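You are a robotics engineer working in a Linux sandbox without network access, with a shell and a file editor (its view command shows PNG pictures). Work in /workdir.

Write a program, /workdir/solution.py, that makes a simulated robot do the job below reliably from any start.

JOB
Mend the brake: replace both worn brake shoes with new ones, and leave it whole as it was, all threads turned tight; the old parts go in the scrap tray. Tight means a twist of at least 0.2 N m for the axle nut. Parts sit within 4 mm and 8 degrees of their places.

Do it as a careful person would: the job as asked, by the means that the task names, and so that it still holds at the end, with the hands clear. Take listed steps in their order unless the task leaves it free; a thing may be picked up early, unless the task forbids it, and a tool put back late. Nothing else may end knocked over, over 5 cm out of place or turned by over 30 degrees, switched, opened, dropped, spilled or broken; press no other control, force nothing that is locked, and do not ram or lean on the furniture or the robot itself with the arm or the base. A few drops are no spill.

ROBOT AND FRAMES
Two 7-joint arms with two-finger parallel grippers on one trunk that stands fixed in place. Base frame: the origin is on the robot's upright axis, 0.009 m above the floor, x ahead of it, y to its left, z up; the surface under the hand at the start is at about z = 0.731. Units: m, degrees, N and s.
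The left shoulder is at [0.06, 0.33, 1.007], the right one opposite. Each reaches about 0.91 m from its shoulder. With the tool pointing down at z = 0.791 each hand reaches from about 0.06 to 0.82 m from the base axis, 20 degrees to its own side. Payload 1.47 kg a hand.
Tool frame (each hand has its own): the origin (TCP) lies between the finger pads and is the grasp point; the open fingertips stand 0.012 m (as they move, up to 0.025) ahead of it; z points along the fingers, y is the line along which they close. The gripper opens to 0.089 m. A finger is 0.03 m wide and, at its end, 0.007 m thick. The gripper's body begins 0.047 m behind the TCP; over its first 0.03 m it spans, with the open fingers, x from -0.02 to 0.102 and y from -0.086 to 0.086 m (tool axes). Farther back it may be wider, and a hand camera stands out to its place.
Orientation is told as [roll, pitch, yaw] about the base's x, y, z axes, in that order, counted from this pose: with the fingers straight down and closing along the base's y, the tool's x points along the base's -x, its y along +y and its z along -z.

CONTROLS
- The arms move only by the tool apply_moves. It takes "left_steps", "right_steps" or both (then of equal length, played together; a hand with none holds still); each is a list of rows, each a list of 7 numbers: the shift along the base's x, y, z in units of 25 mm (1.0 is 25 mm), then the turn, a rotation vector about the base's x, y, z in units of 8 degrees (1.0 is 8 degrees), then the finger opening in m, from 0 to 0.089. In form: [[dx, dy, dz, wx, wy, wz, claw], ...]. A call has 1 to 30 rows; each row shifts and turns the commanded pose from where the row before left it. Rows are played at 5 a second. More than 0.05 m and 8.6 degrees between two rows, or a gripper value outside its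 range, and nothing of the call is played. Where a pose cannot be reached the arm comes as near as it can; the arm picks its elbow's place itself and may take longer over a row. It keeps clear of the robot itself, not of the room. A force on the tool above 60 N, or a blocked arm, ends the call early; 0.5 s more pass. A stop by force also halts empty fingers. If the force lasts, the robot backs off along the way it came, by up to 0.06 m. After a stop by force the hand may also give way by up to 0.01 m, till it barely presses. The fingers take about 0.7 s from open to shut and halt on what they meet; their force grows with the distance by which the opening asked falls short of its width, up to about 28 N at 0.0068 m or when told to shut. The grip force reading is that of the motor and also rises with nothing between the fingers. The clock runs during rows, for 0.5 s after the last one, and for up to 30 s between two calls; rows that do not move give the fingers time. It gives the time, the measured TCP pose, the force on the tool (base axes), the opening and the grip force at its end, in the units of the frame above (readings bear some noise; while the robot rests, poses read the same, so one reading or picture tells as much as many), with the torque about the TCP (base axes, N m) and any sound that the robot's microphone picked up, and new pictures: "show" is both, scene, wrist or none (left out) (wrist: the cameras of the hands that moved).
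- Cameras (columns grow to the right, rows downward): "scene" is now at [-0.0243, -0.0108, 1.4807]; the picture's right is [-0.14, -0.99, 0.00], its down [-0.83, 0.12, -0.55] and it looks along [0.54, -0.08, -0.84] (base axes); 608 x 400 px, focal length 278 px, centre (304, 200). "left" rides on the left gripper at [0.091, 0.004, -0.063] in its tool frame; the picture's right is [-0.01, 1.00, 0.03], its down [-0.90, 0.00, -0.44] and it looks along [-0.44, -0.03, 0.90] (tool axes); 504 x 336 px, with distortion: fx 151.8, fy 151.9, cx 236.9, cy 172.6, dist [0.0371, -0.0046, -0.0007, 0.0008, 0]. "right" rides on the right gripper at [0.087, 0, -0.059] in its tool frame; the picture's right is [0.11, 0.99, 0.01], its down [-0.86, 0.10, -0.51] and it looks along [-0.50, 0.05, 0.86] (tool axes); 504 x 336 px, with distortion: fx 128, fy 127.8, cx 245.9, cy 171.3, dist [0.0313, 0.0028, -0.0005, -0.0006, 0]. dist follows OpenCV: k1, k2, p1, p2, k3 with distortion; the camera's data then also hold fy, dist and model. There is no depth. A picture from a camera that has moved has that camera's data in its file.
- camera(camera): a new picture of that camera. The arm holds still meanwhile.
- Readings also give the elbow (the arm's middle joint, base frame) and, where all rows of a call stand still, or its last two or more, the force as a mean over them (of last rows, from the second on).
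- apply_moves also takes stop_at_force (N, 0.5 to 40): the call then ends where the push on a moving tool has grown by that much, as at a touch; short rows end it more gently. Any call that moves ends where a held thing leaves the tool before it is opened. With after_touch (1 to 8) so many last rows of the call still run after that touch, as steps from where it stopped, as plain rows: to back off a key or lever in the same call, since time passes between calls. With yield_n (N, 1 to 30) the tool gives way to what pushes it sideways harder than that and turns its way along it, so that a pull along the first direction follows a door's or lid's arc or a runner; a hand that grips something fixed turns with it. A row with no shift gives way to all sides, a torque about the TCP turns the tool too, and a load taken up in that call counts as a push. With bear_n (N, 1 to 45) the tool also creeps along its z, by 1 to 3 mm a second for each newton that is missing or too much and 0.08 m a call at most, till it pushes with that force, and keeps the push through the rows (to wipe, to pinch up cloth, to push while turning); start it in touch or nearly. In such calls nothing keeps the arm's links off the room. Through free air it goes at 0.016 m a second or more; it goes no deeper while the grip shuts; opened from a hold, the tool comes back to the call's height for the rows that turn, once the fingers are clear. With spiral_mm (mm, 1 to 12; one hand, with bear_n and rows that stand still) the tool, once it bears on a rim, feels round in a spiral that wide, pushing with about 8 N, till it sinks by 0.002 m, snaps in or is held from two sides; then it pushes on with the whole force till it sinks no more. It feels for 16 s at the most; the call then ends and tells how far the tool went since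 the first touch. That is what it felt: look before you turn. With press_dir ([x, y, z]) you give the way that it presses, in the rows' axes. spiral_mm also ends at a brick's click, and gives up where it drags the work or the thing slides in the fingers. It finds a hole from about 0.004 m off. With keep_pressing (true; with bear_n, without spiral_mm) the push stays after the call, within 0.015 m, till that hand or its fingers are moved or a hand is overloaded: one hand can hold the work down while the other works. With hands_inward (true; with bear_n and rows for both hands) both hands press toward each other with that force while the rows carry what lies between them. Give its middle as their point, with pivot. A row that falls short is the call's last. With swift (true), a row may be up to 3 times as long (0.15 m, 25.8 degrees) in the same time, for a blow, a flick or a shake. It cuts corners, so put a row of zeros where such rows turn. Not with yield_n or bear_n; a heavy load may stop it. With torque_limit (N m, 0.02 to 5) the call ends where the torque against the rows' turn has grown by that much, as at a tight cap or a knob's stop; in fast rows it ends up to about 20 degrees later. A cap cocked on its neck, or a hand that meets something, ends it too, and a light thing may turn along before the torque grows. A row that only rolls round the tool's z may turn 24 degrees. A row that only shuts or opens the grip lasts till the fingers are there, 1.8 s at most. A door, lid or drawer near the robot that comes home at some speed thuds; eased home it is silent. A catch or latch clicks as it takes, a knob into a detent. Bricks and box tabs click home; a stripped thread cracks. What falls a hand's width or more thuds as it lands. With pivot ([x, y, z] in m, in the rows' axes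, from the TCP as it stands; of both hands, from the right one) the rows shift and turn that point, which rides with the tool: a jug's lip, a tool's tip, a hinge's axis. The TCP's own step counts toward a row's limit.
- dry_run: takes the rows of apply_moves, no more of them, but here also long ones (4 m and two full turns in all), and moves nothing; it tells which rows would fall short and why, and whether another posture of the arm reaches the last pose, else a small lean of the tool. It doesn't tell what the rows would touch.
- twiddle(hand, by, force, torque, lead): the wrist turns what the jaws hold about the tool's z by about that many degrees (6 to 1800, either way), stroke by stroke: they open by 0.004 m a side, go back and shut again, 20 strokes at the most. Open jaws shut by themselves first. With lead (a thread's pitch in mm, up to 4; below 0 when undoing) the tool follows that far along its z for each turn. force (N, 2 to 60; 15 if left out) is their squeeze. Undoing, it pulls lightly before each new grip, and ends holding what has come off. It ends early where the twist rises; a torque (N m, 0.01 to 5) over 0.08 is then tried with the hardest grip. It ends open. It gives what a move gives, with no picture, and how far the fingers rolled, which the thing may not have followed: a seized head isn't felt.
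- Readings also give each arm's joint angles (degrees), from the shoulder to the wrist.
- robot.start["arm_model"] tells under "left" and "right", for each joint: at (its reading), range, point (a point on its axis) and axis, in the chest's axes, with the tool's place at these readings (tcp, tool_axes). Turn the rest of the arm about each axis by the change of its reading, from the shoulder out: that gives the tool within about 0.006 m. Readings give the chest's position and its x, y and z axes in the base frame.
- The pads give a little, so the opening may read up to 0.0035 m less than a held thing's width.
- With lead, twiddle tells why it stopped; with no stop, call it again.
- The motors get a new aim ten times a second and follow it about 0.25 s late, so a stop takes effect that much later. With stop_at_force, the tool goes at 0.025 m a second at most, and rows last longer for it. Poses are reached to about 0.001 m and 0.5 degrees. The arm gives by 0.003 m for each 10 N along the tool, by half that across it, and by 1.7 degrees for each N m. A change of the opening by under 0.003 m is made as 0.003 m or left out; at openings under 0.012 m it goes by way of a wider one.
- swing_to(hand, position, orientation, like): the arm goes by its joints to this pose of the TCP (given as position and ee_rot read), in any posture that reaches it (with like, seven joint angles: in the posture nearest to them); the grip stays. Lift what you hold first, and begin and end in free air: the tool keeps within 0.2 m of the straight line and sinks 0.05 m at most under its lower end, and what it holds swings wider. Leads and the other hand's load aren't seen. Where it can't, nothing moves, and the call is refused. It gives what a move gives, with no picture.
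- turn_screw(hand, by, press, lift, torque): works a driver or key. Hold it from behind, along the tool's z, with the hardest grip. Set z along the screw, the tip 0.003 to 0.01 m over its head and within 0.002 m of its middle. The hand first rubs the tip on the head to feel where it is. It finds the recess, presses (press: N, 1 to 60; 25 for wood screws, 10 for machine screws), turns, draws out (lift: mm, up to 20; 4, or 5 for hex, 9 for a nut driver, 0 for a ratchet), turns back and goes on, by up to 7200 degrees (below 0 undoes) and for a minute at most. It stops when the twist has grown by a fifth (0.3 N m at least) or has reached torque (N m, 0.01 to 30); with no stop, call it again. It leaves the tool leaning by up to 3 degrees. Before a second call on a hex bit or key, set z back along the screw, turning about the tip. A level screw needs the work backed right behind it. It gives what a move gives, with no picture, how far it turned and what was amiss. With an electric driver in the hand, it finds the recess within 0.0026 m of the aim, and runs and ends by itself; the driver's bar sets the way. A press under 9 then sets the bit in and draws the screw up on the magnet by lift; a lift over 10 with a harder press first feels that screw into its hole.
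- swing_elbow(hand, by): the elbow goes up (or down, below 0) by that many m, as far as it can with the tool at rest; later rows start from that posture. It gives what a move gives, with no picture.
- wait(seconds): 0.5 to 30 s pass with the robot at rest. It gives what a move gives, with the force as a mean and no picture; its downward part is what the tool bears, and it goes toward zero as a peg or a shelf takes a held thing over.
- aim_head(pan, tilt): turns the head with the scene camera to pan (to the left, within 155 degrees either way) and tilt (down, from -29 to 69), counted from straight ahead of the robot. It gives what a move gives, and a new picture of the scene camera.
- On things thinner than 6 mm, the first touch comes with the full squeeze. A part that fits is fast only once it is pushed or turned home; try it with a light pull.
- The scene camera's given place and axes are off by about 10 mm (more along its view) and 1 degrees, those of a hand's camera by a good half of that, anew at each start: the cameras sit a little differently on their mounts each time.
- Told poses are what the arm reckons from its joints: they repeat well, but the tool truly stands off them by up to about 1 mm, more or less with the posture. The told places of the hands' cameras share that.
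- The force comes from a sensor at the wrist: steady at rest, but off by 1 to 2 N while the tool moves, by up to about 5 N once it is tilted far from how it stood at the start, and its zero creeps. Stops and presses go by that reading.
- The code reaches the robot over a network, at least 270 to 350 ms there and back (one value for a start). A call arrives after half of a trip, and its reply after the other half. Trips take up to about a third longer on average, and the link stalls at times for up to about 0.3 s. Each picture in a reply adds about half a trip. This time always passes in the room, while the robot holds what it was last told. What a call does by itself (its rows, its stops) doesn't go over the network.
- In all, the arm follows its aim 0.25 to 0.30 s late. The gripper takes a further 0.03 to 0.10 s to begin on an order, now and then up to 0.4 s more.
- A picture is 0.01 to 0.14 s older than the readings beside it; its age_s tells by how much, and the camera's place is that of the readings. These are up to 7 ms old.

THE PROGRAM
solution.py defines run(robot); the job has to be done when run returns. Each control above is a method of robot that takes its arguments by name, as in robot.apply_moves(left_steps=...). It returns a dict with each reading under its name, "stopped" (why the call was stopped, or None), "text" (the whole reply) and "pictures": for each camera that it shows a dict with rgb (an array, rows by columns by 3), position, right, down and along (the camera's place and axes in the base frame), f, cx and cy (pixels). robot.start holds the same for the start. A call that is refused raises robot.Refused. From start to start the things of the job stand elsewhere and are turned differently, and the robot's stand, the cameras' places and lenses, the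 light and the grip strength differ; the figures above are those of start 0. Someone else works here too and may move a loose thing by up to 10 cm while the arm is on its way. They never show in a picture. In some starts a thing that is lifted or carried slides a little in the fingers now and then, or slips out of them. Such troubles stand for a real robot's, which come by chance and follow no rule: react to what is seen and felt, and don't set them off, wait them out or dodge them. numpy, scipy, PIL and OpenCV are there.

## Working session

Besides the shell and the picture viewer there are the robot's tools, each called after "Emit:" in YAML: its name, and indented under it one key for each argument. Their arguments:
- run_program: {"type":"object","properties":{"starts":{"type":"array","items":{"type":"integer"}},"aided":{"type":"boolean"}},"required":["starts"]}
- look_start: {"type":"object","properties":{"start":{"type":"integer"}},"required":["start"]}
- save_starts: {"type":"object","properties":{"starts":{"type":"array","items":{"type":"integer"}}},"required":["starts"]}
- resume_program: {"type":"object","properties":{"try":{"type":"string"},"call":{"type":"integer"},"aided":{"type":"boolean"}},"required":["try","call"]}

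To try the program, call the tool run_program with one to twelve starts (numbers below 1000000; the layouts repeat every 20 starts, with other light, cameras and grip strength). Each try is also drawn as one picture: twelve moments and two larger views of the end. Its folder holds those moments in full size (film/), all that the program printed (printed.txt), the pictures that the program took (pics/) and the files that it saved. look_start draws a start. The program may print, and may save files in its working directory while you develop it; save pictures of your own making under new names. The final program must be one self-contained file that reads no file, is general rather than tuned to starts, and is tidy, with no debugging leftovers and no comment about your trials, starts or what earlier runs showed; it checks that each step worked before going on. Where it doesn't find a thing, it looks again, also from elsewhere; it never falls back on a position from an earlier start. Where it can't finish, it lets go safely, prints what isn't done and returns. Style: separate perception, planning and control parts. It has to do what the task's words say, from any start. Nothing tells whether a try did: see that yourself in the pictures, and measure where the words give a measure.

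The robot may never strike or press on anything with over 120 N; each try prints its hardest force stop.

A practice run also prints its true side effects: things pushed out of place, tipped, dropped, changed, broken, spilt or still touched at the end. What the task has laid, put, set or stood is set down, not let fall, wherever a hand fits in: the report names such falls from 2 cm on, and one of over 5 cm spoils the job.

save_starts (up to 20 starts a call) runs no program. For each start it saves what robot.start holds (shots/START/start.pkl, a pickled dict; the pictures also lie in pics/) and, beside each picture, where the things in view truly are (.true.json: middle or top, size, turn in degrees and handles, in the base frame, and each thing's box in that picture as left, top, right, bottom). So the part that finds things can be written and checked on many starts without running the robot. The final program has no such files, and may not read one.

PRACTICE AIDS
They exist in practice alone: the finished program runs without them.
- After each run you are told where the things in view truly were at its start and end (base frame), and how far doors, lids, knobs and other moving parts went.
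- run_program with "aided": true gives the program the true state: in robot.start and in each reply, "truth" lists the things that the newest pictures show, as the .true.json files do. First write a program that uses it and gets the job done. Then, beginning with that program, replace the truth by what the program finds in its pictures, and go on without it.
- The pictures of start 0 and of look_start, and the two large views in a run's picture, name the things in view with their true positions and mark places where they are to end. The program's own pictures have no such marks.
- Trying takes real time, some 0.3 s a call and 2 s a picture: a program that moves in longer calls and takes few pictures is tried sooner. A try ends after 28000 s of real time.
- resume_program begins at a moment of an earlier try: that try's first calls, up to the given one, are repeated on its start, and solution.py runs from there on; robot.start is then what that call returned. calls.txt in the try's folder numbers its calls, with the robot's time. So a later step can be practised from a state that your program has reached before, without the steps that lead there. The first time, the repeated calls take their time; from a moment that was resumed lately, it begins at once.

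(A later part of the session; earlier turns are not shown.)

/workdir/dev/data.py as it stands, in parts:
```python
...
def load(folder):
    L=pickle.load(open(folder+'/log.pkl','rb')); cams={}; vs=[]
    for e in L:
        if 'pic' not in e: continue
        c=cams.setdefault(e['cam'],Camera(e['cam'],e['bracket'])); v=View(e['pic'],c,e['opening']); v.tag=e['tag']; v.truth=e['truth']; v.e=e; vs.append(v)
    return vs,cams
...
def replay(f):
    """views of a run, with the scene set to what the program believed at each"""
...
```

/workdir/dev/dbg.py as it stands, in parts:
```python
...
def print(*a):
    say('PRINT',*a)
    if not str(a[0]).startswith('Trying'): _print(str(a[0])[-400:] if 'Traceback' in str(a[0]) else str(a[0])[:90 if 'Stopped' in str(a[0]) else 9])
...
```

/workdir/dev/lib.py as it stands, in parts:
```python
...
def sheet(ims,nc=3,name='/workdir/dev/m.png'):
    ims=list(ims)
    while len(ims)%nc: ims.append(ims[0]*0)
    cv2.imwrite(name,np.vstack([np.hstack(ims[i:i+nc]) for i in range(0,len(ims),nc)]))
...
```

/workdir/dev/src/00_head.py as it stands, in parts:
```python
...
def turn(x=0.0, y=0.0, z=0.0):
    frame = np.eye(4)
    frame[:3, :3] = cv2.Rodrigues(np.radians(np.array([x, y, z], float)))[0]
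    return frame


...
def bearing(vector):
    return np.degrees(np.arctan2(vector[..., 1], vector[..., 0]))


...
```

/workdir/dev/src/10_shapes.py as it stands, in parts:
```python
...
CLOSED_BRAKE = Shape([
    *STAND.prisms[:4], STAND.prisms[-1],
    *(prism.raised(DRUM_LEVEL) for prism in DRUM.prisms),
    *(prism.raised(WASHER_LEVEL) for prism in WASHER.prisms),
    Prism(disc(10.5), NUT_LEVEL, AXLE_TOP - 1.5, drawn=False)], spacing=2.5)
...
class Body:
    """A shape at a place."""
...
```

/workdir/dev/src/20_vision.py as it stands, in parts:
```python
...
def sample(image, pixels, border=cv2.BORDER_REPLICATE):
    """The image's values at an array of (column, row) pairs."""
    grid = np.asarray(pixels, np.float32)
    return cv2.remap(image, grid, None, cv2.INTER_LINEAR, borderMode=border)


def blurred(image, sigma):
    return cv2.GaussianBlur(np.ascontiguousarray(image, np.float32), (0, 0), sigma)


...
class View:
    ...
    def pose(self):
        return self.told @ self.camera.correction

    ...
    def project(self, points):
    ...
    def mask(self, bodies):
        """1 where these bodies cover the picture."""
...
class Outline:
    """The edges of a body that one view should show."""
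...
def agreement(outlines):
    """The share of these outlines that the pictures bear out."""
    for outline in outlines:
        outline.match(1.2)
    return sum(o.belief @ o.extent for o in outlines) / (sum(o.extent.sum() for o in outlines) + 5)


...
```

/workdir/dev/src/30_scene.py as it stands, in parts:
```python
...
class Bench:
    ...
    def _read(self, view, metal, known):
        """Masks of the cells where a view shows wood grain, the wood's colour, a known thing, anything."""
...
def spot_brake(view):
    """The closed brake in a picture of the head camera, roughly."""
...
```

```bash
cd /workdir && cat dev/src/50_control.py dev/src/60_job.py
```

```text
# ======================================================================================
# Control: one arm with its gripper and camera
# ======================================================================================

WIDE = 0.089


class Arm:
    ROW_SHIFT, ROW_TURN, ROWS = 0.025, 8.0, 30

    def __init__(self, robot, side):
        self.robot, self.side = robot, side
        self.kinematics = Kinematics(robot.start, side)
        self.load, self.hold = None, None  # the part in the fingers, and the grip on it
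        self.trim = np.eye(4)              # from heights as its camera sees them to heights as it feels them
        self.resting = False
        self._read(robot.start)
        self.aim, self.claw = self.pose, min(self.opening, WIDE)
        self.camera = Camera(side, inv(self.pose) @ told_frame(robot.start["pictures"][side]))

    def _read(self, reply):
        angles = Rotation.from_euler("xyz", reply[f"{self.side}_ee_rot"], degrees=True)
        self.pose = shift(*reply[f"{self.side}_position"]) @ turn(*angles.as_rotvec(degrees=True)) @ turn(y=180)
        self.opening = reply[f"{self.side}_gripper_width"]
        self.joints = reply[f"{self.side}_joint angles"]
        self.stop = reply.get("stopped") or ("out of reach" if "out of reach" in reply.get("text", "") else "")
        if self.stop:
            self.aim = self.pose
        if self.load:
            self.load.pose = self.pose @ inv(self.hold.tool)
            if "left the tool" in self.stop or self.opening < self.hold.width - 0.004:
                part, self.load = self.load, None
                raise Setback(f"the {part.name} slipped out of the fingers")

    @property
    def arrived(self):
        return not self.stop and distance(self.pose, self.aim) < 0.006 and norm(rotation_between(self.pose, self.aim)) < 3

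    def _play(self, rows, **options):
        self._read(self.robot.apply_moves(**{f"{self.side}_steps": rows}, **options))

    def look(self):
        return View(self.robot.camera(camera=self.side)["pictures"][self.side], self.camera, self.opening)

    def grip(self, opening):
        self.claw = float(min(opening, WIDE))
        self._play([[0.0] * 6 + [self.claw]] * 2)

    def move(self, *targets, step=0.03, touch=None):
        """Go from pose to pose in straight lines, with touch only till that force is felt. Tells if nothing stopped it."""
        rows = []
        for target in targets:
            way, twist = target[:3, 3] - self.aim[:3, 3], rotation_between(self.aim, target)
            count = int(max(norm(way) / step, norm(twist) / self.ROW_TURN)) + 1
            rows += [[*(np.r_[way / self.ROW_SHIFT, twist / self.ROW_TURN] / count).tolist(), self.claw]] * count
            self.aim = target
        for done in range(0, len(rows), self.ROWS):
            self._play(rows[done:done + self.ROWS], **({"stop_at_force": touch} if touch else {}))
            if self.stop:
                return False
        return True

    def feel(self, target, touch, step=0.005):
        """Go toward a pose till something is met twice at the same place. Tells how far the pose still is."""
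        met = None
        for _ in range(12):
            if self.move(target, step=step, touch=touch) or met is not None and distance(met, self.pose) < 0.0015:
                break
            met = self.pose
        return distance(self.aim, target)

    def swing(self, target):
        """Go to a pose by the joints, into the upright posture; in a straight line if the robot finds no such way."""
        angles = Rotation.from_matrix((target @ turn(y=180))[:3, :3]).as_euler("xyz", degrees=True)
        self.resting = False
        try:
            reply = self.robot.swing_to(hand=self.side, position=target[:3, 3].tolist(), orientation=angles.tolist(),
                                        like=self.kinematics.posture(target).tolist())
        except self.robot.Refused:
            self.move(*self.kinematics.route(self.aim, self.joints, target, 8)[1:])
        else:
            self.aim = target
            self._read(reply)
        if not self.arrived:
            raise Setback(f"the {self.side} arm did not get where it was sent")

    def rise(self, z):
        if self.aim[2, 3] < z - MM:
            self.move(at_height(self.aim, z))

    def travel(self, target, clear):
        """Go to a pose, or to the place over it at the clear height, without sinking below that."""
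        self.rise(clear)
        target = self.kinematics.within_reach(at_height(target, max(clear, target[2, 3])), 0.004)
        stages = int(abs(self.kinematics.radius(target) - self.kinematics.radius(self.aim)) / 0.15) + 2
        for pose in self.kinematics.route(self.aim, self.joints, target, stages)[1:]:
            self.swing(pose)

    def retire(self, clear):
        if not self.resting:
            self.travel(self.kinematics.rest(), clear)
            self.resting = True

    def take(self, part, grip):
        self.hold = grip
        self.grip(0)
        if abs(self.opening - grip.width) > 0.0035:
            raise Setback(f"the fingers did not close on the {part.name}")
        self.load, self.hold = part, replace(grip, width=self.opening)

    def release(self):
        """Open the fingers a little and draw them back."""
        self.load = None
        self.grip(min(self.hold.opening, self.hold.width + 0.011))
        self.move(self.aim @ shift(z=-0.03), step=0.01)

    def twiddle(self, **options):
        """Turn what is between the fingers stroke by stroke. Tells why that stopped, if it did."""
        self._read(self.robot.twiddle(hand=self.side, **options))
        self.aim, self.claw = self.pose, self.opening
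        return self.stop


# ======================================================================================
# The job
# ======================================================================================

PITCH = 1.75  # of the axle's thread (mm)
TIGHT = 0.4   # the twist for the nut (N m)
HOVER = shift(z=-0.028)  # from a grip back to where the hand takes its last look

# Places in the brake's frame over which the hands look down on the bench.
VIEWPOINTS = {"left": ((-0.22, -0.08), (-0.03, -0.16)), "right": ((0.3, -0.02), (0.13, -0.13))}
FURTHER_VIEWPOINTS = (((-0.2, 0.02), (0.2, -0.05)), ((-0.3, -0.04), (0.1, 0.02)), ((-0.12, -0.12), (0.28, -0.14)))


class Job:
    ATTEMPTS = 10

    def __init__(self, robot):
        self.robot = robot
        self.arms = [Arm(robot, side) for side in ("left", "right")]
        self.scene = self.planner = None
        self.cruise = BENCH_HEIGHT + CRUISE + 0.01

    def steps(self):
        return [
            ("find the brake, the new shoes and the scrap tray", self.survey),
            ("take off the nut", lambda: self.park(self.scene.nut)),
            ("take off the washer", lambda: self.park(self.scene.washer)),
            ("take off the drum", lambda: self.park(self.scene.drum)),
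            ("take off the spring", lambda: self.park(self.scene.spring)),
            ("scrap the left shoe", lambda: self.scrap(self.scene.worn_shoes[1])),
            ("scrap the right shoe", lambda: self.scrap(self.scene.worn_shoes[0])),
            ("fit the right shoe", lambda: self.fit_shoe(self.scene.new_shoes[0])),
            ("fit the left shoe", lambda: self.fit_shoe(self.scene.new_shoes[1])),
            ("fit the spring", lambda: self.fit(self.scene.spring)),
            ("fit the drum", lambda: self.fit(self.scene.drum)),
            ("fit the washer", lambda: self.fit(self.scene.washer)),
            ("fit and tighten the nut", lambda: self.fit(self.scene.nut)),
            ("see that both worn shoes lie in the tray", self.check_tray)]

    # ---- Looking

    def send(self, arm, target):
        """Bring an arm to a pose, or over it, with the other arm out of the way."""
        for other in self.arms:
            if other is not arm:
                other.retire(self.cruise)
        arm.travel(target, self.cruise)

    def look_from(self, arm, pose, opening):
        self.send(arm, pose)
        if abs(arm.claw - opening) > MM / 10:
            arm.grip(opening)
        return arm.look()

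    def look_down(self, arm, place):
        return self.look_from(arm, looking_down(arm, place @ shift(z=0.3)), WIDE)

    def look_round(self, arm, centre, openings):
        """Views from a hand that turns over a point, one for each opening of its fingers."""
        over = shift(*centre[:2], self.cruise)
        headings = arm.kinematics.outward(over) + np.linspace(-140, 140, len(openings))
        return [self.look_from(arm, arm.kinematics.within_reach(over @ turn(z=heading) @ DOWN), opening)
                for heading, opening in zip(headings, openings)]

    def measure_brake(self, pan):
        """Find the brake and correct the hands' cameras by it. Returns it with the far and the near views."""
        for arm in self.arms:
            arm.retire(self.cruise)
        brake = spot_brake(View(self.robot.aim_head(pan=pan, tilt=54)["pictures"]["scene"], Camera("scene")))
        overviews, close_views = [], []
        for arm in sorted(self.arms, key=lambda arm: arm.kinematics.radius(brake.pose)):
            far = [self.look_down(arm, brake.pose @ shift(*place)) for place in VIEWPOINTS[arm.side]]
            near = self.look_round(arm, brake.pose[:3, 3], (0.07, 0.05, 0.035, 0.018))
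            calibrate(arm.camera, far + near, brake, first=not overviews)
            overviews, close_views = overviews + far, close_views + near
        self.scene = Scene(brake)
        self.scene.find_nut(close_views)
        return brake, overviews, close_views

    def survey(self):
        brake, overviews, close_views = first_success(self.measure_brake, (0, 25, -25))
        scene = self.scene
        self.planner, self.cruise = Planner(scene, self.arms), scene.cruise

        def find_things(viewpoints):
            for place in (scene.frame @ shift(*viewpoint) for viewpoint in viewpoints):
                overviews.append(self.look_down(self.planner.nearest_arm(place), place))
            scene.find_tray(overviews)
            scene.find_new_shoes(overviews)
            scene.bench.survey(overviews + close_views, [brake], scene.bodies)

        first_success(find_things, ((), *FURTHER_VIEWPOINTS))
        for arm in sorted(self.arms, key=lambda arm: arm.resting):
            self.touch_bench(arm)

    def touch_bench(self, arm):
        pose, opening = self.planner.sounding(arm)
        self.send(arm, pose)
        arm.grip(opening)
        arm.feel(shift(z=0.007) @ pose, 6)
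        arm.feel(shift(z=-0.007) @ pose, 3.5, 0.0015)
        if distance(arm.pose, pose) < 0.005:
            arm.trim = shift(z=arm.pose[2, 3] - pose[2, 3])

    def find(self, part):
        """Look for a part that has fallen or has been moved."""
        def seen_near(centre):
            views = self.look_round(self.planner.nearest_arm(shift(*centre)), centre, [WIDE] * 5)
            return self.scene.locate(part, views, centre)

        for centre in self.planner.lookouts(part):
            if seen_near(centre) and (norm((part.middle - centre)[:2]) < 0.05 or seen_near(self.planner.lookouts(part)[0])):
                return
        raise Trouble(f"the {part.name} is nowhere to be seen")

    def find_tray(self):
        def look(offset):
            place = shift(*self.scene.tray.pose[:3, 3]) @ shift(*offset)
            self.scene.find_tray([self.look_down(self.planner.nearest_arm(place), place)])

        first_success(look, [(0, 0), (-0.08, 0), (0, 0.08), (0, -0.08)])

    def look_after(self, bodies):
        for body in bodies:
            if body is self.scene.tray:
                self.find_tray()
            else:
                self.find(body)

    # ---- Taking a part

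    def approach(self, part, plan):
        """Plan a move and bring its hand over the part. Whatever is no longer in its place is looked for first."""
        sought = []
        while True:
            move = plan(part)
            view = self.look_from(move.arm, part.pose @ move.grip.tool @ HOVER, move.grip.opening)
            gone = self.scene.missing(view, part) + ([] if self.scene.confirm(part, view) else [part])
            gone = [body for body in gone if body not in sought]
            if not gone:
                return move
            self.look_after(gone)
            sought += gone

    def pick_up(self, part, move):
        arm, grip, scene = move.arm, move.grip, self.scene
        arm.hold = grip
        arm.feel(part.pose @ grip.tool @ HOVER, 8)
        if not scene.confirm(part, arm.look()):
            raise Setback(f"the {part.name} is not where it was")
        target = arm.trim @ part.pose @ grip.tool
        arm.move(target @ HOVER)
        if arm.feel(target, 4, 0.003) > 0.003:
            raise Setback(f"the fingers met something beside the {part.name}")
        if abs(arm.pose[2, 3] - target[2, 3]) > 0.0004 and not arm.stop:
            arm.move(shift(z=target[2, 3] - arm.pose[2, 3]) @ arm.aim)
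        if part is scene.nut and scene.on_axle(part):
            self.unscrew(arm)
        arm.take(part, grip)

    def centre_on_axle(self, arm):
        upright = turn(z=bearing(arm.pose[:3, 0])) @ DOWN
        arm.move(shift(*self.scene.stand.pose[:2, 3], arm.pose[2, 3]) @ upright)

    def unscrew(self, arm):
        for _ in range(6):
            if "come off" in arm.twiddle(by=-720, force=30, lead=-PITCH * self.scene.scale):
                return
            self.centre_on_axle(arm)
        raise Setback("the axle nut does not come off")

    # ---- Putting a part down

    def bring(self, arm, goal):
        """Lift the load clear and carry it to over a pose."""
        way = self.planner.way(arm, goal @ arm.hold.tool)
        if way[0, 2, 3] > arm.aim[2, 3] and arm.feel(way[0], 25) > 0.005:
            name, arm.load = arm.load.name, None
            raise Setback(f"the {name} does not come free")
        arm.move(*way[1:], touch=15)
        if not arm.arrived:
            arm.travel(way[-1], self.cruise + 0.03)

    def follow(self, arm, view):
        self.scene.follow(arm.load, view)
        arm.hold = replace(arm.hold, tool=inv(arm.load.pose) @ arm.pose)

    def set_down(self, part, move):
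        arm = move.arm
        self.bring(arm, move.goal)
        self.follow(arm, arm.look())
        target = arm.trim @ move.goal @ arm.hold.tool
        arm.move(at_height(target, arm.aim[2, 3]))
        arm.feel(shift(z=0.008) @ target, 8)
        if arm.feel(shift(z=-0.006) @ target, 4, 0.0015) > 0.02:
            self.scene.blocked.append(replace(part, pose=move.goal))
            raise Setback(f"something is in the way of the {part.name}")
        arm.release()
        part.pose = move.goal
        if not (part.flat and self.scene.confirm(part, arm.look())):
            self.find(part)

    def aim_at_seat(self, arm, on_stand):
        """Where the load has to go, by a look at both it and the brake."""
        view = arm.look()
        self.follow(arm, view)
        self.scene.sight_stand(view)
        return self.scene.stand.pose @ on_stand

    def insert(self, part, move):
        arm, scene = move.arm, self.scene
        over = shift(z=(part.entry - part.level) * MM * scene.scale + 0.006) @ arm.trim
        on_stand = inv(scene.stand.pose) @ move.goal
        self.bring(arm, move.goal)
        arm.feel(shift(z=0.003) @ over @ move.goal @ arm.hold.tool, 8)
        for count, offset in enumerate([(0, 0), (0, 0), *arc(0.0012)[::15], *arc(0.0022, 30, 390)[::10]]):
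            if count < 2:
                goal = self.aim_at_seat(arm, on_stand)
            target = shift(*offset) @ goal @ arm.hold.tool
            arm.move(over @ target)
            short = arm.feel(shift(z=-0.004) @ arm.trim @ target, 10 if part is scene.drum else 4, 0.0015) - 0.004
            if part is scene.nut or short < 0.003:
                break
            arm.move(over @ target, step=0.005)
        else:
            raise Setback(f"the {part.name} does not go into its place")
        if part is scene.nut:
            arm.load = None
            self.screw_on(arm)
            goal = goal @ turn(z=bearing((inv(goal) @ arm.pose @ inv(arm.hold.tool))[:3, 0]))
        arm.release()
        part.pose = goal
        if not scene.confirm(part, arm.look()):
            raise Setback(f"the {part.name} does not sit in its place")

    def screw_on(self, arm):
        start = arm.pose
        for _ in range(9):
            stop = arm.twiddle(by=540, force=30, lead=PITCH * self.scene.scale, torque=TIGHT)
            if "torque" in stop or "twist" in stop:
                break
            self.centre_on_axle(arm)
        if "torque asked" not in stop or distance(start, arm.pose) < 0.005:
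            raise Setback("the axle nut does not run down its thread till it is tight")

    def shut(self, shoe):
        """Push a shoe on its pin against the cam. Tells whether it lies there."""
        arm, start, end = self.planner.shutting(shoe)
        self.send(arm, start)
        arm.grip(0)
        arm.feel(arm.trim @ start, 8)
        arm.feel(arm.trim @ end, 6, 0.0015)
        back = shift(*0.3 * (start - end)[:3, 3]) @ arm.aim
        arm.move(back, shift(z=0.04) @ back, step=0.01)
        shoe.pose = self.scene.seat(shoe)
        return self.scene.confirm(shoe, arm.look()) and distance(shoe.pose, self.scene.seat(shoe)) < 0.003

    # ---- Whole steps

    def carry(self, part, plan):
        """Move a part as planned, and deal with whatever goes wrong on the way."""
        for _ in range(self.ATTEMPTS):
            move = None
            try:
                if any(arm.load for arm in self.arms):
                    self.put_aside(part)
                move = self.approach(part, plan)
                self.pick_up(part, move)
                (self.insert if self.scene.on_brake(move.goal) else self.set_down)(part, move)
                if not move.stopover:
                    return
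            except Setback as setback:
                print(f"Trying again: {setback}.")
                if move:
                    move.grip.cost += 0.3
                if not any(arm.load for arm in self.arms):
                    self.open_hands()
                    self.find(part)
        raise Trouble(f"the {part.name} could not be moved")

    def open_hands(self):
        for arm in self.arms:
            if arm.hold and not arm.resting:
                arm.release()

    def put_aside(self, part):
        self.set_down(part, self.planner.parking(part))
        if part is self.scene.spring:
            for shoe in self.scene.new_shoes:
                if self.scene.on_brake(shoe.pose):
                    self.shut(shoe)

    def park(self, part):
        self.carry(part, self.planner.parking)

    def scrap(self, shoe):
        self.carry(shoe, self.planner.scrapping)

    def fit(self, part):
        self.carry(part, self.planner.fitting)

    def fit_shoe(self, shoe):
        for _ in range(3):
            self.fit(shoe)
            if self.shut(shoe) or self.shut(shoe):
                return
            self.find(shoe)
        raise Trouble(f"the {shoe.name} does not shut")

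    def check_tray(self):
        scene = self.scene
        for _ in range(3):
            place = scene.tray.pose
            self.look_after(scene.missing(self.look_down(self.planner.nearest_arm(place), place)))
            strays = [shoe for shoe in scene.worn_shoes if not scene.in_tray(shoe)]
            if not strays:
                return
            self.scrap(strays[0])
        raise Trouble("a worn shoe does not stay in the tray")

    def withdraw(self):
        """Set down whatever is still held, and take both hands clear."""
        for arm in self.arms:
            with suppress(Trouble, Setback, self.robot.Refused):
                if arm.load:
                    self.set_down(arm.load, self.planner.parking(arm.load))
            with suppress(Setback, self.robot.Refused):
                if arm.load:
                    arm.feel(at_height(arm.aim, self.scene.frame[2, 3]), 4, 0.002)
                    arm.release()
                arm.retire(self.cruise)


def first_success(action, variants):
    """Try an action with one variant after the other, till it has no setback."""
    for variant in variants:
        try:
            return action(variant)
        except Setback as setback:
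            reason = str(setback)
    raise Trouble(reason)


def run(robot):
    job = Job(robot)
    steps = job.steps()
    try:
        while steps:
            steps[0][1]()
            steps.pop(0)
        print("The brake has its new shoes and is closed tight; the worn shoes lie in the scrap tray.")
    except (Trouble, Setback, robot.Refused) as trouble:
        print(f"Stopped: {trouble}. Not done: {'; '.join(name for name, _ in steps)}.")
    job.withdraw()
```

```bash
cd /workdir && cat dev/dbg.py dev/data.py dev/lib.py dev/sub.py dev/build.sh dev/par.sh; ls dev runs | head -120; df -h /workdir | tail -1
```

```text
# ---------------- practice logging ----------------
import pickle, traceback, time as _time
np.set_printoptions(precision=1,suppress=True,linewidth=200)
LOG=[]; CALLS=[]; STOP_AT=0; STATE={'n':0,'truth':[], 't':0,'ag':0}; TRACE=[]
TRUE={'axle nut':'axle nut','washer':'axle washer','drum':'ribbed alloy drum','return spring':'horseshoe return spring','worn':'worn brake shoe','new':'new brake shoe'}
def say(*a):
    TRACE.append(' '.join(map(str,('[%d %.0fs]'%(STATE['n'],STATE['t']),*a))))
    if a[0] in('SETBACK','DROP'): _print(TRACE[-1])
_print=print
def print(*a):
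    say('PRINT',*a)
    if not str(a[0]).startswith('Trying'): _print(str(a[0])[-400:] if 'Traceback' in str(a[0]) else str(a[0])[:90 if 'Stopped' in str(a[0]) else 9])
class Spy:
    def __init__(s,r): s.r=r; s.start=r.start; s.Refused=r.Refused
    def __getattr__(s,k):
        def f(**kw):
            try: r=getattr(s.r,k)(**kw)
            except s.Refused as e: say('   REFUSED',k,str(e)[:100],{a:np.round(b,3).tolist() for a,b in kw.items() if a!='hand'}); raise
            STATE['n']+=1
            STATE['t']=r.get('time_s',STATE['t'])
            side=kw.get('hand') or ('left' if 'left_steps' in kw else 'right' if 'right_steps' in kw else None)
            if side:
                arm={a.side:a for a in STATE['job'].arms}[side]
                CALLS.append('%d %s %s %s rows %s aim %s pos %s rot %s J %s F %s w %s | %s'%(STATE['n'],'/'.join([x.name for x in traceback.extract_stack() if x.name not in('f','g','<lambda>','run','<listcomp>')][-3:]),k,side[0],len(kw.get(side+'_steps',[])),np.array(kw.get('position',arm.aim[:3,3]))*1000,np.array(r[side+'_position'])*1000,r[side+'_ee_rot'],np.rint(r[side+'_joint angles']).astype(int),r[side+'_force'],r[side+'_gripper_width'],
                    ' '.join(l for l in r.get('text','').split('\n') if not l.startswith(('left_','right_','chest','head pan','time_s','truth')))[:260]))
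                if STATE['n']==STOP_AT: raise RuntimeError('stop')
            for name,p in (r.get('pictures') or {}).items():
                STATE['truth']=r.get('truth') or []; job=STATE['job']; arm={a.side:a for a in job.arms}.get(name)
                sc=job.scene
                LOG.append(dict(tag='/'.join([x.name for x in traceback.extract_stack() if x.name not in('f','g','<lambda>','run','look','look_from','<listcomp>')][-2:]),n=STATE['n'],cam=name,pic=p,opening=arm and arm.opening,bracket=arm and arm.camera.bracket,truth=r.get('truth'),
                    load=arm and arm.load and arm.load.name,parts=sc and {q.name:q.pose for q in sc.parts},sides=sc and {q.name:q.side for q in sc.parts},tray=sc and sc.tray and (sc.tray.pose,sc.tray.scale)))
            if r.get('stopped') or k=='twiddle':
                side=kw.get('hand') or ('left' if 'left_steps' in kw else 'right')
                say('  ',k,side[0],'STOP',(r.get('stopped') or '').replace('the force on the tool changed by as much as was asked','touch').split('; the commanded')[0].split('hand): ')[-1][:150],np.array(r[side+'_position'])*1000,r[side+'_force'],r[side+'_gripper_width'],(r[side+'_ee_rot'],r[side+'_torque']) if k=='twiddle' else '')
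            for line in r.get('text','').split('\n'):
                if 'heard' in line or 'sound' in line: say('   SOUND',line[:150])
            if r.get('stops so far')!=STATE.get('stops') and r.get('stops so far'): STATE['stops']=r.get('stops so far'); say('   STOPS',STATE['stops'])
            return r
        return f
def off(part):
    ts=[t for t in STATE['truth'] if t['name']==(TRUE.get(part.name) or TRUE[part.name.split()[0]])]
    c=transform(part.placing,{'washer':(0,0,2.5),'axle nut':(0,0,5.5),'drum':(0,0,31.2),'return spring':(0,-4.7,8)}.get(part.name) or (part.side*(32 if 'new' in part.name else 30.7),0,12))
    if not ts: return ''
    t=min(ts,key=lambda t:norm(c-t['centre'])); return 'err %s yaw %.0f/%s tilt %.0f/%s'%((c-t['centre'])*1000,bearing(part.pose[:3,0]),t.get('yaw'),np.degrees(np.arccos(np.clip(part.pose[2,2],-1,1))),t.get('tilt'))
def trace(cls,name,show):
    f=getattr(cls,name)
    def g(*a,**k):
        before=a[1].pose if len(a)>1 and isinstance(a[1],Part) else None
        t=_time.process_time(); r=f(*a,**k); s=show(a,r,before)
        if s: say(name,s,'(%.1fs)'%(_time.process_time()-t))
        return r
    setattr(cls,name,g)
_bf=best_fit
def best_fit(*a,**k):
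    r=_bf(*a,**k); STATE['ag']=r[0]; STATE.setdefault('ags',[]).append((getattr(a[0],'name','tray' if a[0].shape is TRAY else '')[:6],round(float(r[0]),2))); return r
def ags(): return STATE.pop('ags',[])
def moved(a,r,b): return '%s %s ag %s moved %s %s %s'%(a[1].name,r,sorted([x[1] for x in ags()])[-2:],(a[1].middle-replace(a[1],pose=b).middle)*1000,rotation_between(b,a[1].pose),off(a[1]))
for n in ('confirm','follow','locate'): trace(Scene,n,moved)
trace(Scene,'missing',lambda a,r,b:'%s %s'%('GONE %s'%[getattr(x,'name','tray') for x in r] if r else '',ags()))
trace(Scene,'sight_stand',lambda a,r,b:'%s'%((a[0].stand.pose-a[0].frame)[:3,3]*1000))
for n in ('parking','scrapping','fitting'): trace(Planner,n,lambda a,r,b:'== %s %s cost %.1f %s %s'%(a[1].name,r.arm.side,r.cost,'STOPOVER'*r.stopover,(r.goal@r.grip.tool)[:3,3]*1000))
trace(Job,'survey',lambda a,r,b:'%s scale %.3f trims %s %s'%(a[0].scene.frame[:3,3]*1000,a[0].scene.scale,np.array([x.trim[2,3]*1000 for x in a[0].arms]),len(ags())))
_init=Job.__init__
def _i(s,r): STATE['job']=s; _init(s,r)
Job.__init__=_i
_si=Setback.__init__
Setback.__init__=lambda s,*a:(say('SETBACK',*a),_si(s,*a))[1]
_run=run
def run(robot):
    try: _run(Spy(robot))
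    except Exception: print(traceback.format_exc())
    finally:
        job=STATE['job']; sc=job.scene
        LOG.append(dict(corr={a.side:a.camera.correction for a in job.arms},frame=sc and sc.frame,scale=sc and sc.scale,bench=sc and (sc.bench.top,sc.bench.heights),start={k:v for k,v in robot.start.items() if k!='pictures'}))
        pickle.dump(LOG,open('log.pkl','wb')); open('moves.txt','w').write('\n'.join(CALLS)+'\n'); open('trace.txt','w').write('\n'.join(TRACE)+'\n')
from lib import *
import glob,re
def load(folder):
    L=pickle.load(open(folder+'/log.pkl','rb')); cams={}; vs=[]
    for e in L:
        if 'pic' not in e: continue
        c=cams.setdefault(e['cam'],Camera(e['cam'],e['bracket'])); v=View(e['pic'],c,e['opening']); v.tag=e['tag']; v.truth=e['truth']; v.e=e; vs.append(v)
    return vs,cams
def tr(vs,name):
    out={}
    for v in vs:
        for t in v.truth or []:
            if t['name']==name: out[t.get('tilt',0)>90]=t
    return [out[k] for k in sorted(out)]
SURV={int(re.search(r'start(\d+)',f).group(1)):f for f in glob.glob('/workdir/runs/01[345]_start*')}
def calibrated(s):
    vs,cams=load(SURV[s]); P,sc,C=pickle.load(open(f'/workdir/dev/cache/cal{s}.pkl','rb'))
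    for k in cams: cams[k].correction=C[k]
    return vs,Body(CLOSED_BRAKE,P,sc)
def things(s,b):
    P,S,shoes=pickle.load(open(f'/workdir/dev/cache/things{s}.pkl','rb'))
    return [Body(sh,p,b.scale) for sh,p in zip(NEW_SHOES,shoes)]
def draw_bench(B,view,label=''):
    im=sample(view.image,view.project(B.ground))[:,:,::-1].astype('u1').copy()
    col=cv2.applyColorMap(np.clip(B.heights*1270,0,255).astype('u1'),cv2.COLORMAP_TURBO); im[B.heights>0]=col[B.heights>0]; im[~B.top]//=3
    im=im[::-1].copy(); cv2.putText(im,label,(3,20),0,0.7,(0,255,255),2); return im
def replay(f):
    """views of a run, with the scene set to what the program believed at each"""
    L=pickle.load(open(f+'/log.pkl','rb')); last=L[-1]; vs,cams=load(f)
    for k,c in last['corr'].items():
        if k in cams: cams[k].correction=c
    sc=Scene(Body(CLOSED_BRAKE,last['frame'],last['scale'])); sc.new_shoes=sc.shoes(NEW_SHOES,'new')
    if last.get('bench'): sc.bench.top,sc.bench.heights=last['bench']
    sc.start=last.get('start')
    for v in vs:
        if not v.e.get('parts'): continue
        for p in sc.parts:
            p.pose=v.e['parts'].get(p.name,p.pose)
            if p.shape in WORN_SHOES and v.e.get('sides'): p.shape=WORN_SHOES[v.e['sides'][p.name]<0]
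        if v.e.get('tray'): sc.tray=Body(TRAY,*v.e['tray'])
        yield sc,v

import types
def planner_of(sc):
    return Planner(sc,[types.SimpleNamespace(side=k,kinematics=Kinematics(sc.start,k),load=None,resting=False) for k in ('left','right')])

def searches(f):
    """(scene, part, five views, located pose) for each locate in a run"""
    lines=[(int(l[1:].split()[0]),re.search(r'locate (.*?) (True|False)',l).group(1)) for l in open(f+'/trace.txt') if ' locate ' in l]
    hist=[]; want=dict(lines); allv=pickle.load(open(f+'/log.pkl','rb'))
    for S,v in replay(f):
        hist.append(v)
        if v.e['n'] in want:
            p=[p for p in S.parts if p.name==want[v.e['n']]][0]
            nxt=[e for e in allv if e.get('n',0)>v.e['n']]
            got=replace(p,pose=nxt[0]['parts'][p.name]) if nxt else p
            if nxt and p.shape in WORN_SHOES: got.shape=WORN_SHOES[nxt[0]['sides'][p.name]<0]
            yield S,p,hist[-5:],got
import glob,pickle,sys,time
for _f in sorted(glob.glob('/workdir/dev/src/*.py')): exec(compile(open(_f).read(),_f,'exec'),globals())
np.set_printoptions(precision=2,suppress=True,linewidth=170)
def overlay(view,outs,z=4,crop=True,size=None,label='',gam=1.0,pad=12,dots=True):
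    pts=np.vstack([o.pixels() for o in outs]) if outs else np.zeros((0,2))
    H,W=view.image.shape[:2]
    if crop and len(pts):
        c=(pts.min(0)+pts.max(0))/2; h=(pts.max(0)-pts.min(0)).max()/2+pad
        size=size or 500; z=size/(2*h); o0=c-h; wh=(size,size)
    else:
        o0=np.zeros(2); wh=(int(W*z),int(H*z))
        if size: z=size/W; wh=(size,size)
    M=np.array([[z,0,-o0[0]*z],[0,z,-o0[1]*z]])
    im=cv2.warpAffine(((view.image/255)**gam*255)[:,:,::-1].astype('u1'),M,wh,flags=cv2.INTER_CUBIC)
    for o in outs*dots:
        o.match(1.2)
        for p,b in zip((o.pixels()-o0)*z,o.belief):
            cv2.circle(im,(int(p[0]*16),int(p[1]*16)),14,(0,255,0) if b>0.3 else (255,0,255),-1,cv2.LINE_AA,4)
    cv2.putText(im,label,(3,14),0,0.45,(0,0,0),3); cv2.putText(im,label,(3,14),0,0.45,(0,255,255),1)
    return im
def sheet(ims,nc=3,name='/workdir/dev/m.png'):
    ims=list(ims)
    while len(ims)%nc: ims.append(ims[0]*0)
    cv2.imwrite(name,np.vstack([np.hstack(ims[i:i+nc]) for i in range(0,len(ims),nc)]))
def dims(outs,shape,tols=(3,2,1.2,1.2)):
    """per-loop corrections (dx, dy, offset, foot, top) that best explain the matches"""
    walls=shape.walls; outs=[o for o in outs if o.body.shape is shape and len(o.points)]
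    info=[]
    for o in outs:
        best=np.full(len(o.points),1e9); B=np.zeros((len(o.points),3,5*len(walls)))
        for k,(pr,loop) in enumerate(walls):
            s=np.roll(loop,-1,0)-loop; L=norm(s,axis=1); t=s/L[:,None]
            d=o.points[:,None,:2]-loop; a=np.clip((d*t).sum(2),0,L); e=norm(d-a[...,None]*t,axis=2); j=e.argmin(1); e=e.min(1)
            z=o.points[:,2]; vert=o.tangents[:,2]>0.5
            e=e+np.where(vert,np.maximum(0,np.maximum(pr.foot-z,z-pr.top)),np.minimum(abs(z-pr.foot),abs(z-pr.top)))
            m=e<best-1e-6; best[m]=e[m]; B[m]=0
            B[m,0,5*k]=1; B[m,1,5*k+1]=1; B[m,0,5*k+2]=t[j[m],1]; B[m,1,5*k+2]=-t[j[m],0]
            f=(z[m]-pr.foot)/(pr.top-pr.foot); B[m,2,5*k+3]=1-f; B[m,2,5*k+4]=f
        info.append((o,o.points.copy(),B))
    def arrange(v):
        for o,p,B in info: o.points=p+B@v
    v=adjust(lambda:outs,arrange,np.tile([1,1,2,2,2],len(walls)),tols).reshape(-1,5)
    for k,(pr,loop) in enumerate(walls):
        n=[sum((o.belief*(B[:,2,5*k+j]>0.99)).sum() for o,p,B in info) for j in (3,4)]; N=[sum((B[:,2,5*k+j]>0.99).sum() for o,p,B in info) for j in (3,4)]
        print(k,'c',(loop.max(0)+loop.min(0))/2,'half',np.ptp(loop,axis=0)/2,'| dxy',v[k,:2],'off %.2f'%v[k,2],'foot %.1f (%d/%d) top %.1f (%d/%d)'%(pr.foot+v[k,3],n[0],N[0],pr.top+v[k,4],n[1],N[1]))
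def sub(f,*pairs):
    p='/workdir/dev/src/'+f if not f.startswith('/') else f; s=open(p).read()
    for a,b in zip(pairs[::2],pairs[1::2]):
        assert s.count(a)==1,(s.count(a),a)
        s=s.replace(a,b)
    open(p,'w').write(s)
cd /workdir; cat dev/src/*.py dev/dbg.py > solution.py; python -c "import solution" && echo built
export OMP_NUM_THREADS=1; python $1 0 > /tmp/a0 2>&1 & python $1 1 > /tmp/a1 2>&1; wait; cat /tmp/a0 /tmp/a1
python -c "
import cv2,numpy as np
try: cv2.imwrite('/workdir/dev/m.png',np.hstack([cv2.imread(f'/tmp/m{i}.png') for i in (0,1)]))
except Exception: pass"
dev:
base.py
build.sh
cache
data.py
dbg.py
dbg0.py
kin.py
lib.py
list.py
m.png
mont.py
par.sh
s9.py
scenes0.png
scenes12.png
scenes18.png
scenes6.png
src
src_v1
sub.py
t1.py
t2.py
t3.py
t4.py
u1.py
u2.py
u3.py
u4.py
u5.py
v1.py
v2.py
v3.py
v4.py
v5.py
v6.py
v7.py
v8.py
vis0.py
w1.py
w2.py
w3.py
w4.py
w5.py
x1.py
x2.py
x3.py
x4.py
x5.py
x6.py
x7.py
x8.py

runs:
002_start1
004_start9
005_start9
006_start9
007_start9
008_start9
010_start9
011_start9
012_start9
013_start18
014_start0
014_start1
014_start2
014_start3
014_start4
014_start5
014_start6
014_start7
014_start8
014_start9
015_start10
015_start11
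015_start12
015_start13
015_start14
015_start15
015_start16
015_start17
015_start19
016_start12
017_start0
017_start1
017_start18
017_start2
017_start3
017_start4
017_start5
017_start6
017_start7
017_start8
018_start3
019_start18
020_start1
021_start10
021_start11
021_start13
021_start14
021_start15
021_start16
021_start2
021_start3
021_start4
021_start5
021_start6
021_start9
022_start6
023_start6
024_start6
025_start1
025_start13
025_start2
025_start4
025_start6
025_start9
026_start0
026_start10
/dev/vda        252G  4.6G   77G   6% /
```

```bash
cd /workdir/dev && cat > v8.py <<'EOF'
from data import *
f='/workdir/runs/028_start24'
vs=[]
for sc,v in replay(f): vs.append(v)
allv,cams=load(f)
L=pickle.load(open(f+'/log.pkl','rb'))
for k,c in L[-1]['corr'].items(): cams[k].correction=c
print([ (v.tag,v.camera.name) for v in allv])
brake=Body(CLOSED_BRAKE,sc.frame,sc.scale)
ims=[]
for v in allv[1:]:
    g,w,e,s=sc.bench._read(v,[brake],sc.bodies)
    pixels=v.project(sc.bench.ground)
    light = np.log(blurred(sample(v.image, pixels).mean(2), 0.8) + 8)
    across, along = (np.sqrt(blurred(slope ** 2, 1.6)) for slope in np.gradient(light))
    g0=s & ~e & (across > 2 * along) & (across < 0.06)
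    tints=sample(v.tints,pixels)
    grey = v.tints[v.mask([brake]) > v.finger_mask]
    print(v.tag,g0.sum(),g.sum(),w.sum(),np.median(tints[g0],0),np.median(grey,0))
    im=sample(v.image,pixels)[:,:,::-1].astype('u1').copy(); a=im.copy()
    a[w]=(0,160,0); a[g0]=(255,0,0); a[g]=(0,0,255)
    ims+=[im[::-1],a[::-1]]
sheet(ims[:16],4)
EOF
python v8.py
```

```text
[('first_success/measure_brake', 'scene'), ('measure_brake/look_down', 'left'), ('measure_brake/look_down', 'left'), ('measure_brake/look_round', 'left'), ('measure_brake/look_round', 'left'), ('measure_brake/look_round', 'left'), ('measure_brake/look_round', 'left'), ('measure_brake/look_down', 'right'), ('measure_brake/look_down', 'right'), ('measure_brake/look_round', 'right'), ('measure_brake/look_round', 'right'), ('measure_brake/look_round', 'right'), ('measure_brake/look_round', 'right'), ('find_things/look_down', 'left'), ('find_things/look_down', 'right'), ('find_things/look_down', 'left'), ('find_things/look_down', 'right'), ('find_things/look_down', 'left'), ('find_things/look_down', 'left')]
measure_brake/look_down 2888 87 6527 [ 0.09  0.02 -0.09] [ 0.03  0.01 -0.04]
measure_brake/look_down 4010 1899 9183 [ 0.08  0.01 -0.09] [ 0.03  0.01 -0.04]
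measure_brake/look_round 4109 595 1633 [ 0.08  0.01 -0.09] [ 0.03  0.01 -0.04]
measure_brake/look_round 4264 455 1855 [ 0.03  0.01 -0.03] [ 0.03  0.01 -0.04]
measure_brake/look_round 2204 15 15547 [ 0.2   0.04 -0.24] [ 0.04  0.01 -0.04]
measure_brake/look_round 2897 156 7510 [ 0.08  0.03 -0.11] [ 0.03  0.01 -0.04]
measure_brake/look_down 2089 40 17393 [ 0.19  0.08 -0.27] [ 0.12  0.06 -0.18]
measure_brake/look_down 1841 0 0 [ 0.2   0.08 -0.29] [ 0.03  0.04 -0.07]
measure_brake/look_round 4450 597 1740 [ 0.07  0.05 -0.11] [ 0.03  0.04 -0.07]
measure_brake/look_round 1944 50 14703 [ 0.21  0.09 -0.3 ] [ 0.03  0.04 -0.07]
measure_brake/look_round 2681 0 0 [ 0.03  0.04 -0.07] [ 0.03  0.04 -0.07]
measure_brake/look_round 3550 1165 3215 [ 0.07  0.04 -0.11] [ 0.03  0.04 -0.07]
find_things/look_down 3985 243 923 [ 0.08  0.01 -0.08] [ 0.04  0.01 -0.05]
find_things/look_down 2253 25 22509 [ 0.18  0.08 -0.26] [ 0.04  0.04 -0.08]
find_things/look_down 3139 232 505 [ 0.06  0.01 -0.07] [ 0.03  0.01 -0.04]
find_things/look_down 1957 25 27626 [ 0.21  0.08 -0.29] [ 0.03  0.04 -0.07]
find_things/look_down 3977 135 10276 [ 0.1   0.04 -0.14] [ 0.03  0.01 -0.04]
find_things/look_down 2393 203 6800 [ 0.08  0.03 -0.12] [ 0.04  0.01 -0.05]
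```

View /workdir/dev/m.png

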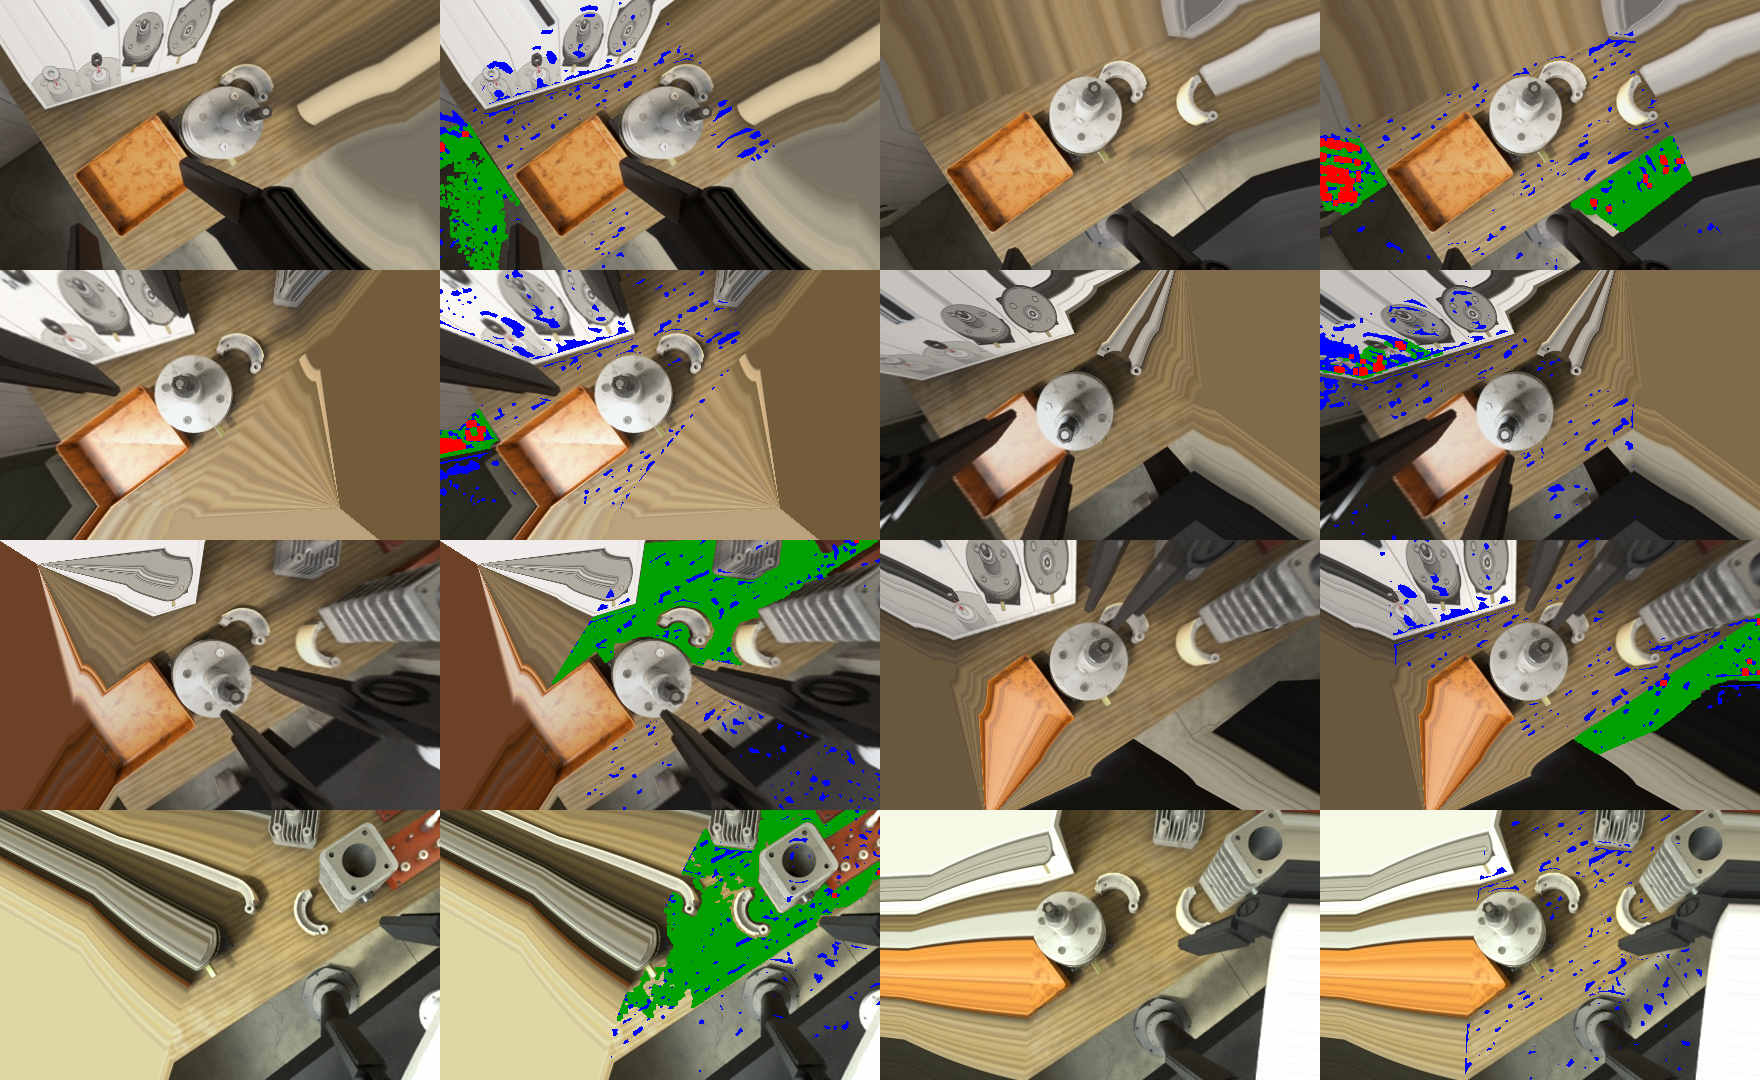

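```bash
cd /workdir/dev && cat > v8.py <<'EOF'
from data import *
fs=sorted(glob.glob('/workdir/runs/02[68]_start*'))[int(sys.argv[1])::2]
for f in fs:
    allv,cams=load(f)
    L=pickle.load(open(f+'/log.pkl','rb'))[-1]
    for k,c in L['corr'].items(): cams[k].correction=c
    b0=spot_brake(allv[0])
    brake=Body(CLOSED_BRAKE,L['frame'],L['scale'])
    yaws=range(-90,91,10)
    a=[agreement([Outline(v,replace(brake,pose=brake.pose@turn(z=y))) for v in allv[1:7]]) for y in yaws]
    print(f[-7:],'head yaw %.0f final %.0f'%(bearing(b0.pose[:3,0]),bearing(brake.pose[:3,0])),'dxy',(b0.pose-brake.pose)[:2,3]*1000,np.rint(np.array(a)*100).astype(int))
EOF
bash par.sh v8.py
```

```text
_start0 head yaw -89 final -92 dxy [-20.97   3.21] [47 43 43 43 44 43 43 43 43 48 43 43 43 43 43 43 43 43 47]
start13 head yaw -83 final -82 dxy [ 8.51 -4.13] [43 40 40 40 40 40 40 39 40 44 40 40 40 40 40 40 39 40 43]
start16 head yaw -75 final -76 dxy [  9.85 -15.44] [42 39 39 39 39 39 38 38 38 43 39 38 38 39 39 39 39 38 42]
start18 head yaw -79 final -81 dxy [25.14  9.65] [38 34 34 34 34 34 34 34 34 39 34 34 34 34 34 34 34 34 38]
_start3 head yaw -90 final -90 dxy [41.13 -1.98] [47 43 43 43 43 43 43 43 43 48 43 43 43 43 43 43 43 43 48]
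_start7 head yaw -100 final -102 dxy [15.88  5.84] [47 43 43 43 43 43 43 43 44 48 44 43 43 43 43 43 43 44 48]
start10 head yaw -75 final -75 dxy [10.16 -2.35] [42 39 39 39 39 39 39 39 39 43 39 39 39 39 39 39 39 39 43]
start21 head yaw -94 final -95 dxy [30.68 11.02] [40 37 36 36 36 36 36 36 37 41 36 36 36 36 36 36 36 36 40]
start23 head yaw -90 final -89 dxy [23.35  7.65] [46 43 42 42 43 43 43 43 43 47 43 42 42 43 43 43 43 43 46]
start25 head yaw -99 final -99 dxy [ 1.61 -6.11] [36 34 34 34 34 34 33 34 33 37 34 34 33 33 33 33 34 33 36]
start27 head yaw -101 final -102 dxy [ 15.7  -14.92] [44 41 40 40 41 41 41 41 41 45 41 40 40 41 41 41 41 41 44]
start32 head yaw -86 final -87 dxy [-18.44 -12.16] [49 45 44 44 45 44 44 44 45 49 44 44 44 45 44 44 45 44 49]
start10 head yaw -76 final -75 dxy [ 9.91 -2.8 ] [39 36 36 36 37 36 36 36 36 41 37 36 36 37 37 36 37 37 40]
start15 head yaw -69 final -79 dxy [ 6.47 16.73] [44 38 38 38 39 38 38 38 38 45 38 38 38 39 39 39 38 39 44]
start17 head yaw -81 final -81 dxy [-6.15  1.31] [38 36 36 36 36 36 35 36 36 39 36 36 36 36 36 36 36 36 38]
start19 head yaw -85 final -86 dxy [16.29 19.89] [48 44 43 43 44 44 44 44 44 49 44 43 43 44 44 44 44 44 48]
_start5 head yaw -98 final -99 dxy [  8.25 -10.64] [49 45 45 45 45 45 44 44 45 49 45 45 45 45 45 44 44 44 48]
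_start8 head yaw -74 final -75 dxy [27.74  2.09] [48 44 44 44 44 44 44 44 44 49 44 43 43 44 44 44 44 44 48]
start13 head yaw -83 final -82 dxy [ 8.58 -4.14] [42 39 39 39 39 39 38 38 39 42 39 38 38 39 39 38 38 38 41]
start22 head yaw -88 final -90 dxy [-7.67 -7.2 ] [48 44 44 44 44 44 43 43 43 49 44 44 44 44 43 43 43 43 48]
start24 head yaw -129 final -127 dxy [22.99 -0.47] [41 41 41 42 41 41 41 41 41 41 41 41 42 41 41 40 40 41 41]
start26 head yaw -77 final -79 dxy [ 1.83 10.05] [54 49 49 49 50 50 49 49 49 55 50 49 49 50 50 50 50 50 54]
start31 head yaw -102 final -102 dxy [ 44.11 -16.59] [52 48 48 48 48 48 48 48 48 53 48 48 48 48 48 47 47 48 52]
start34 head yaw -89 final -89 dxy [ 4.58 -6.68] [45 41 41 41 42 41 41 41 41 46 42 41 41 42 42 42 42 42 45]
```

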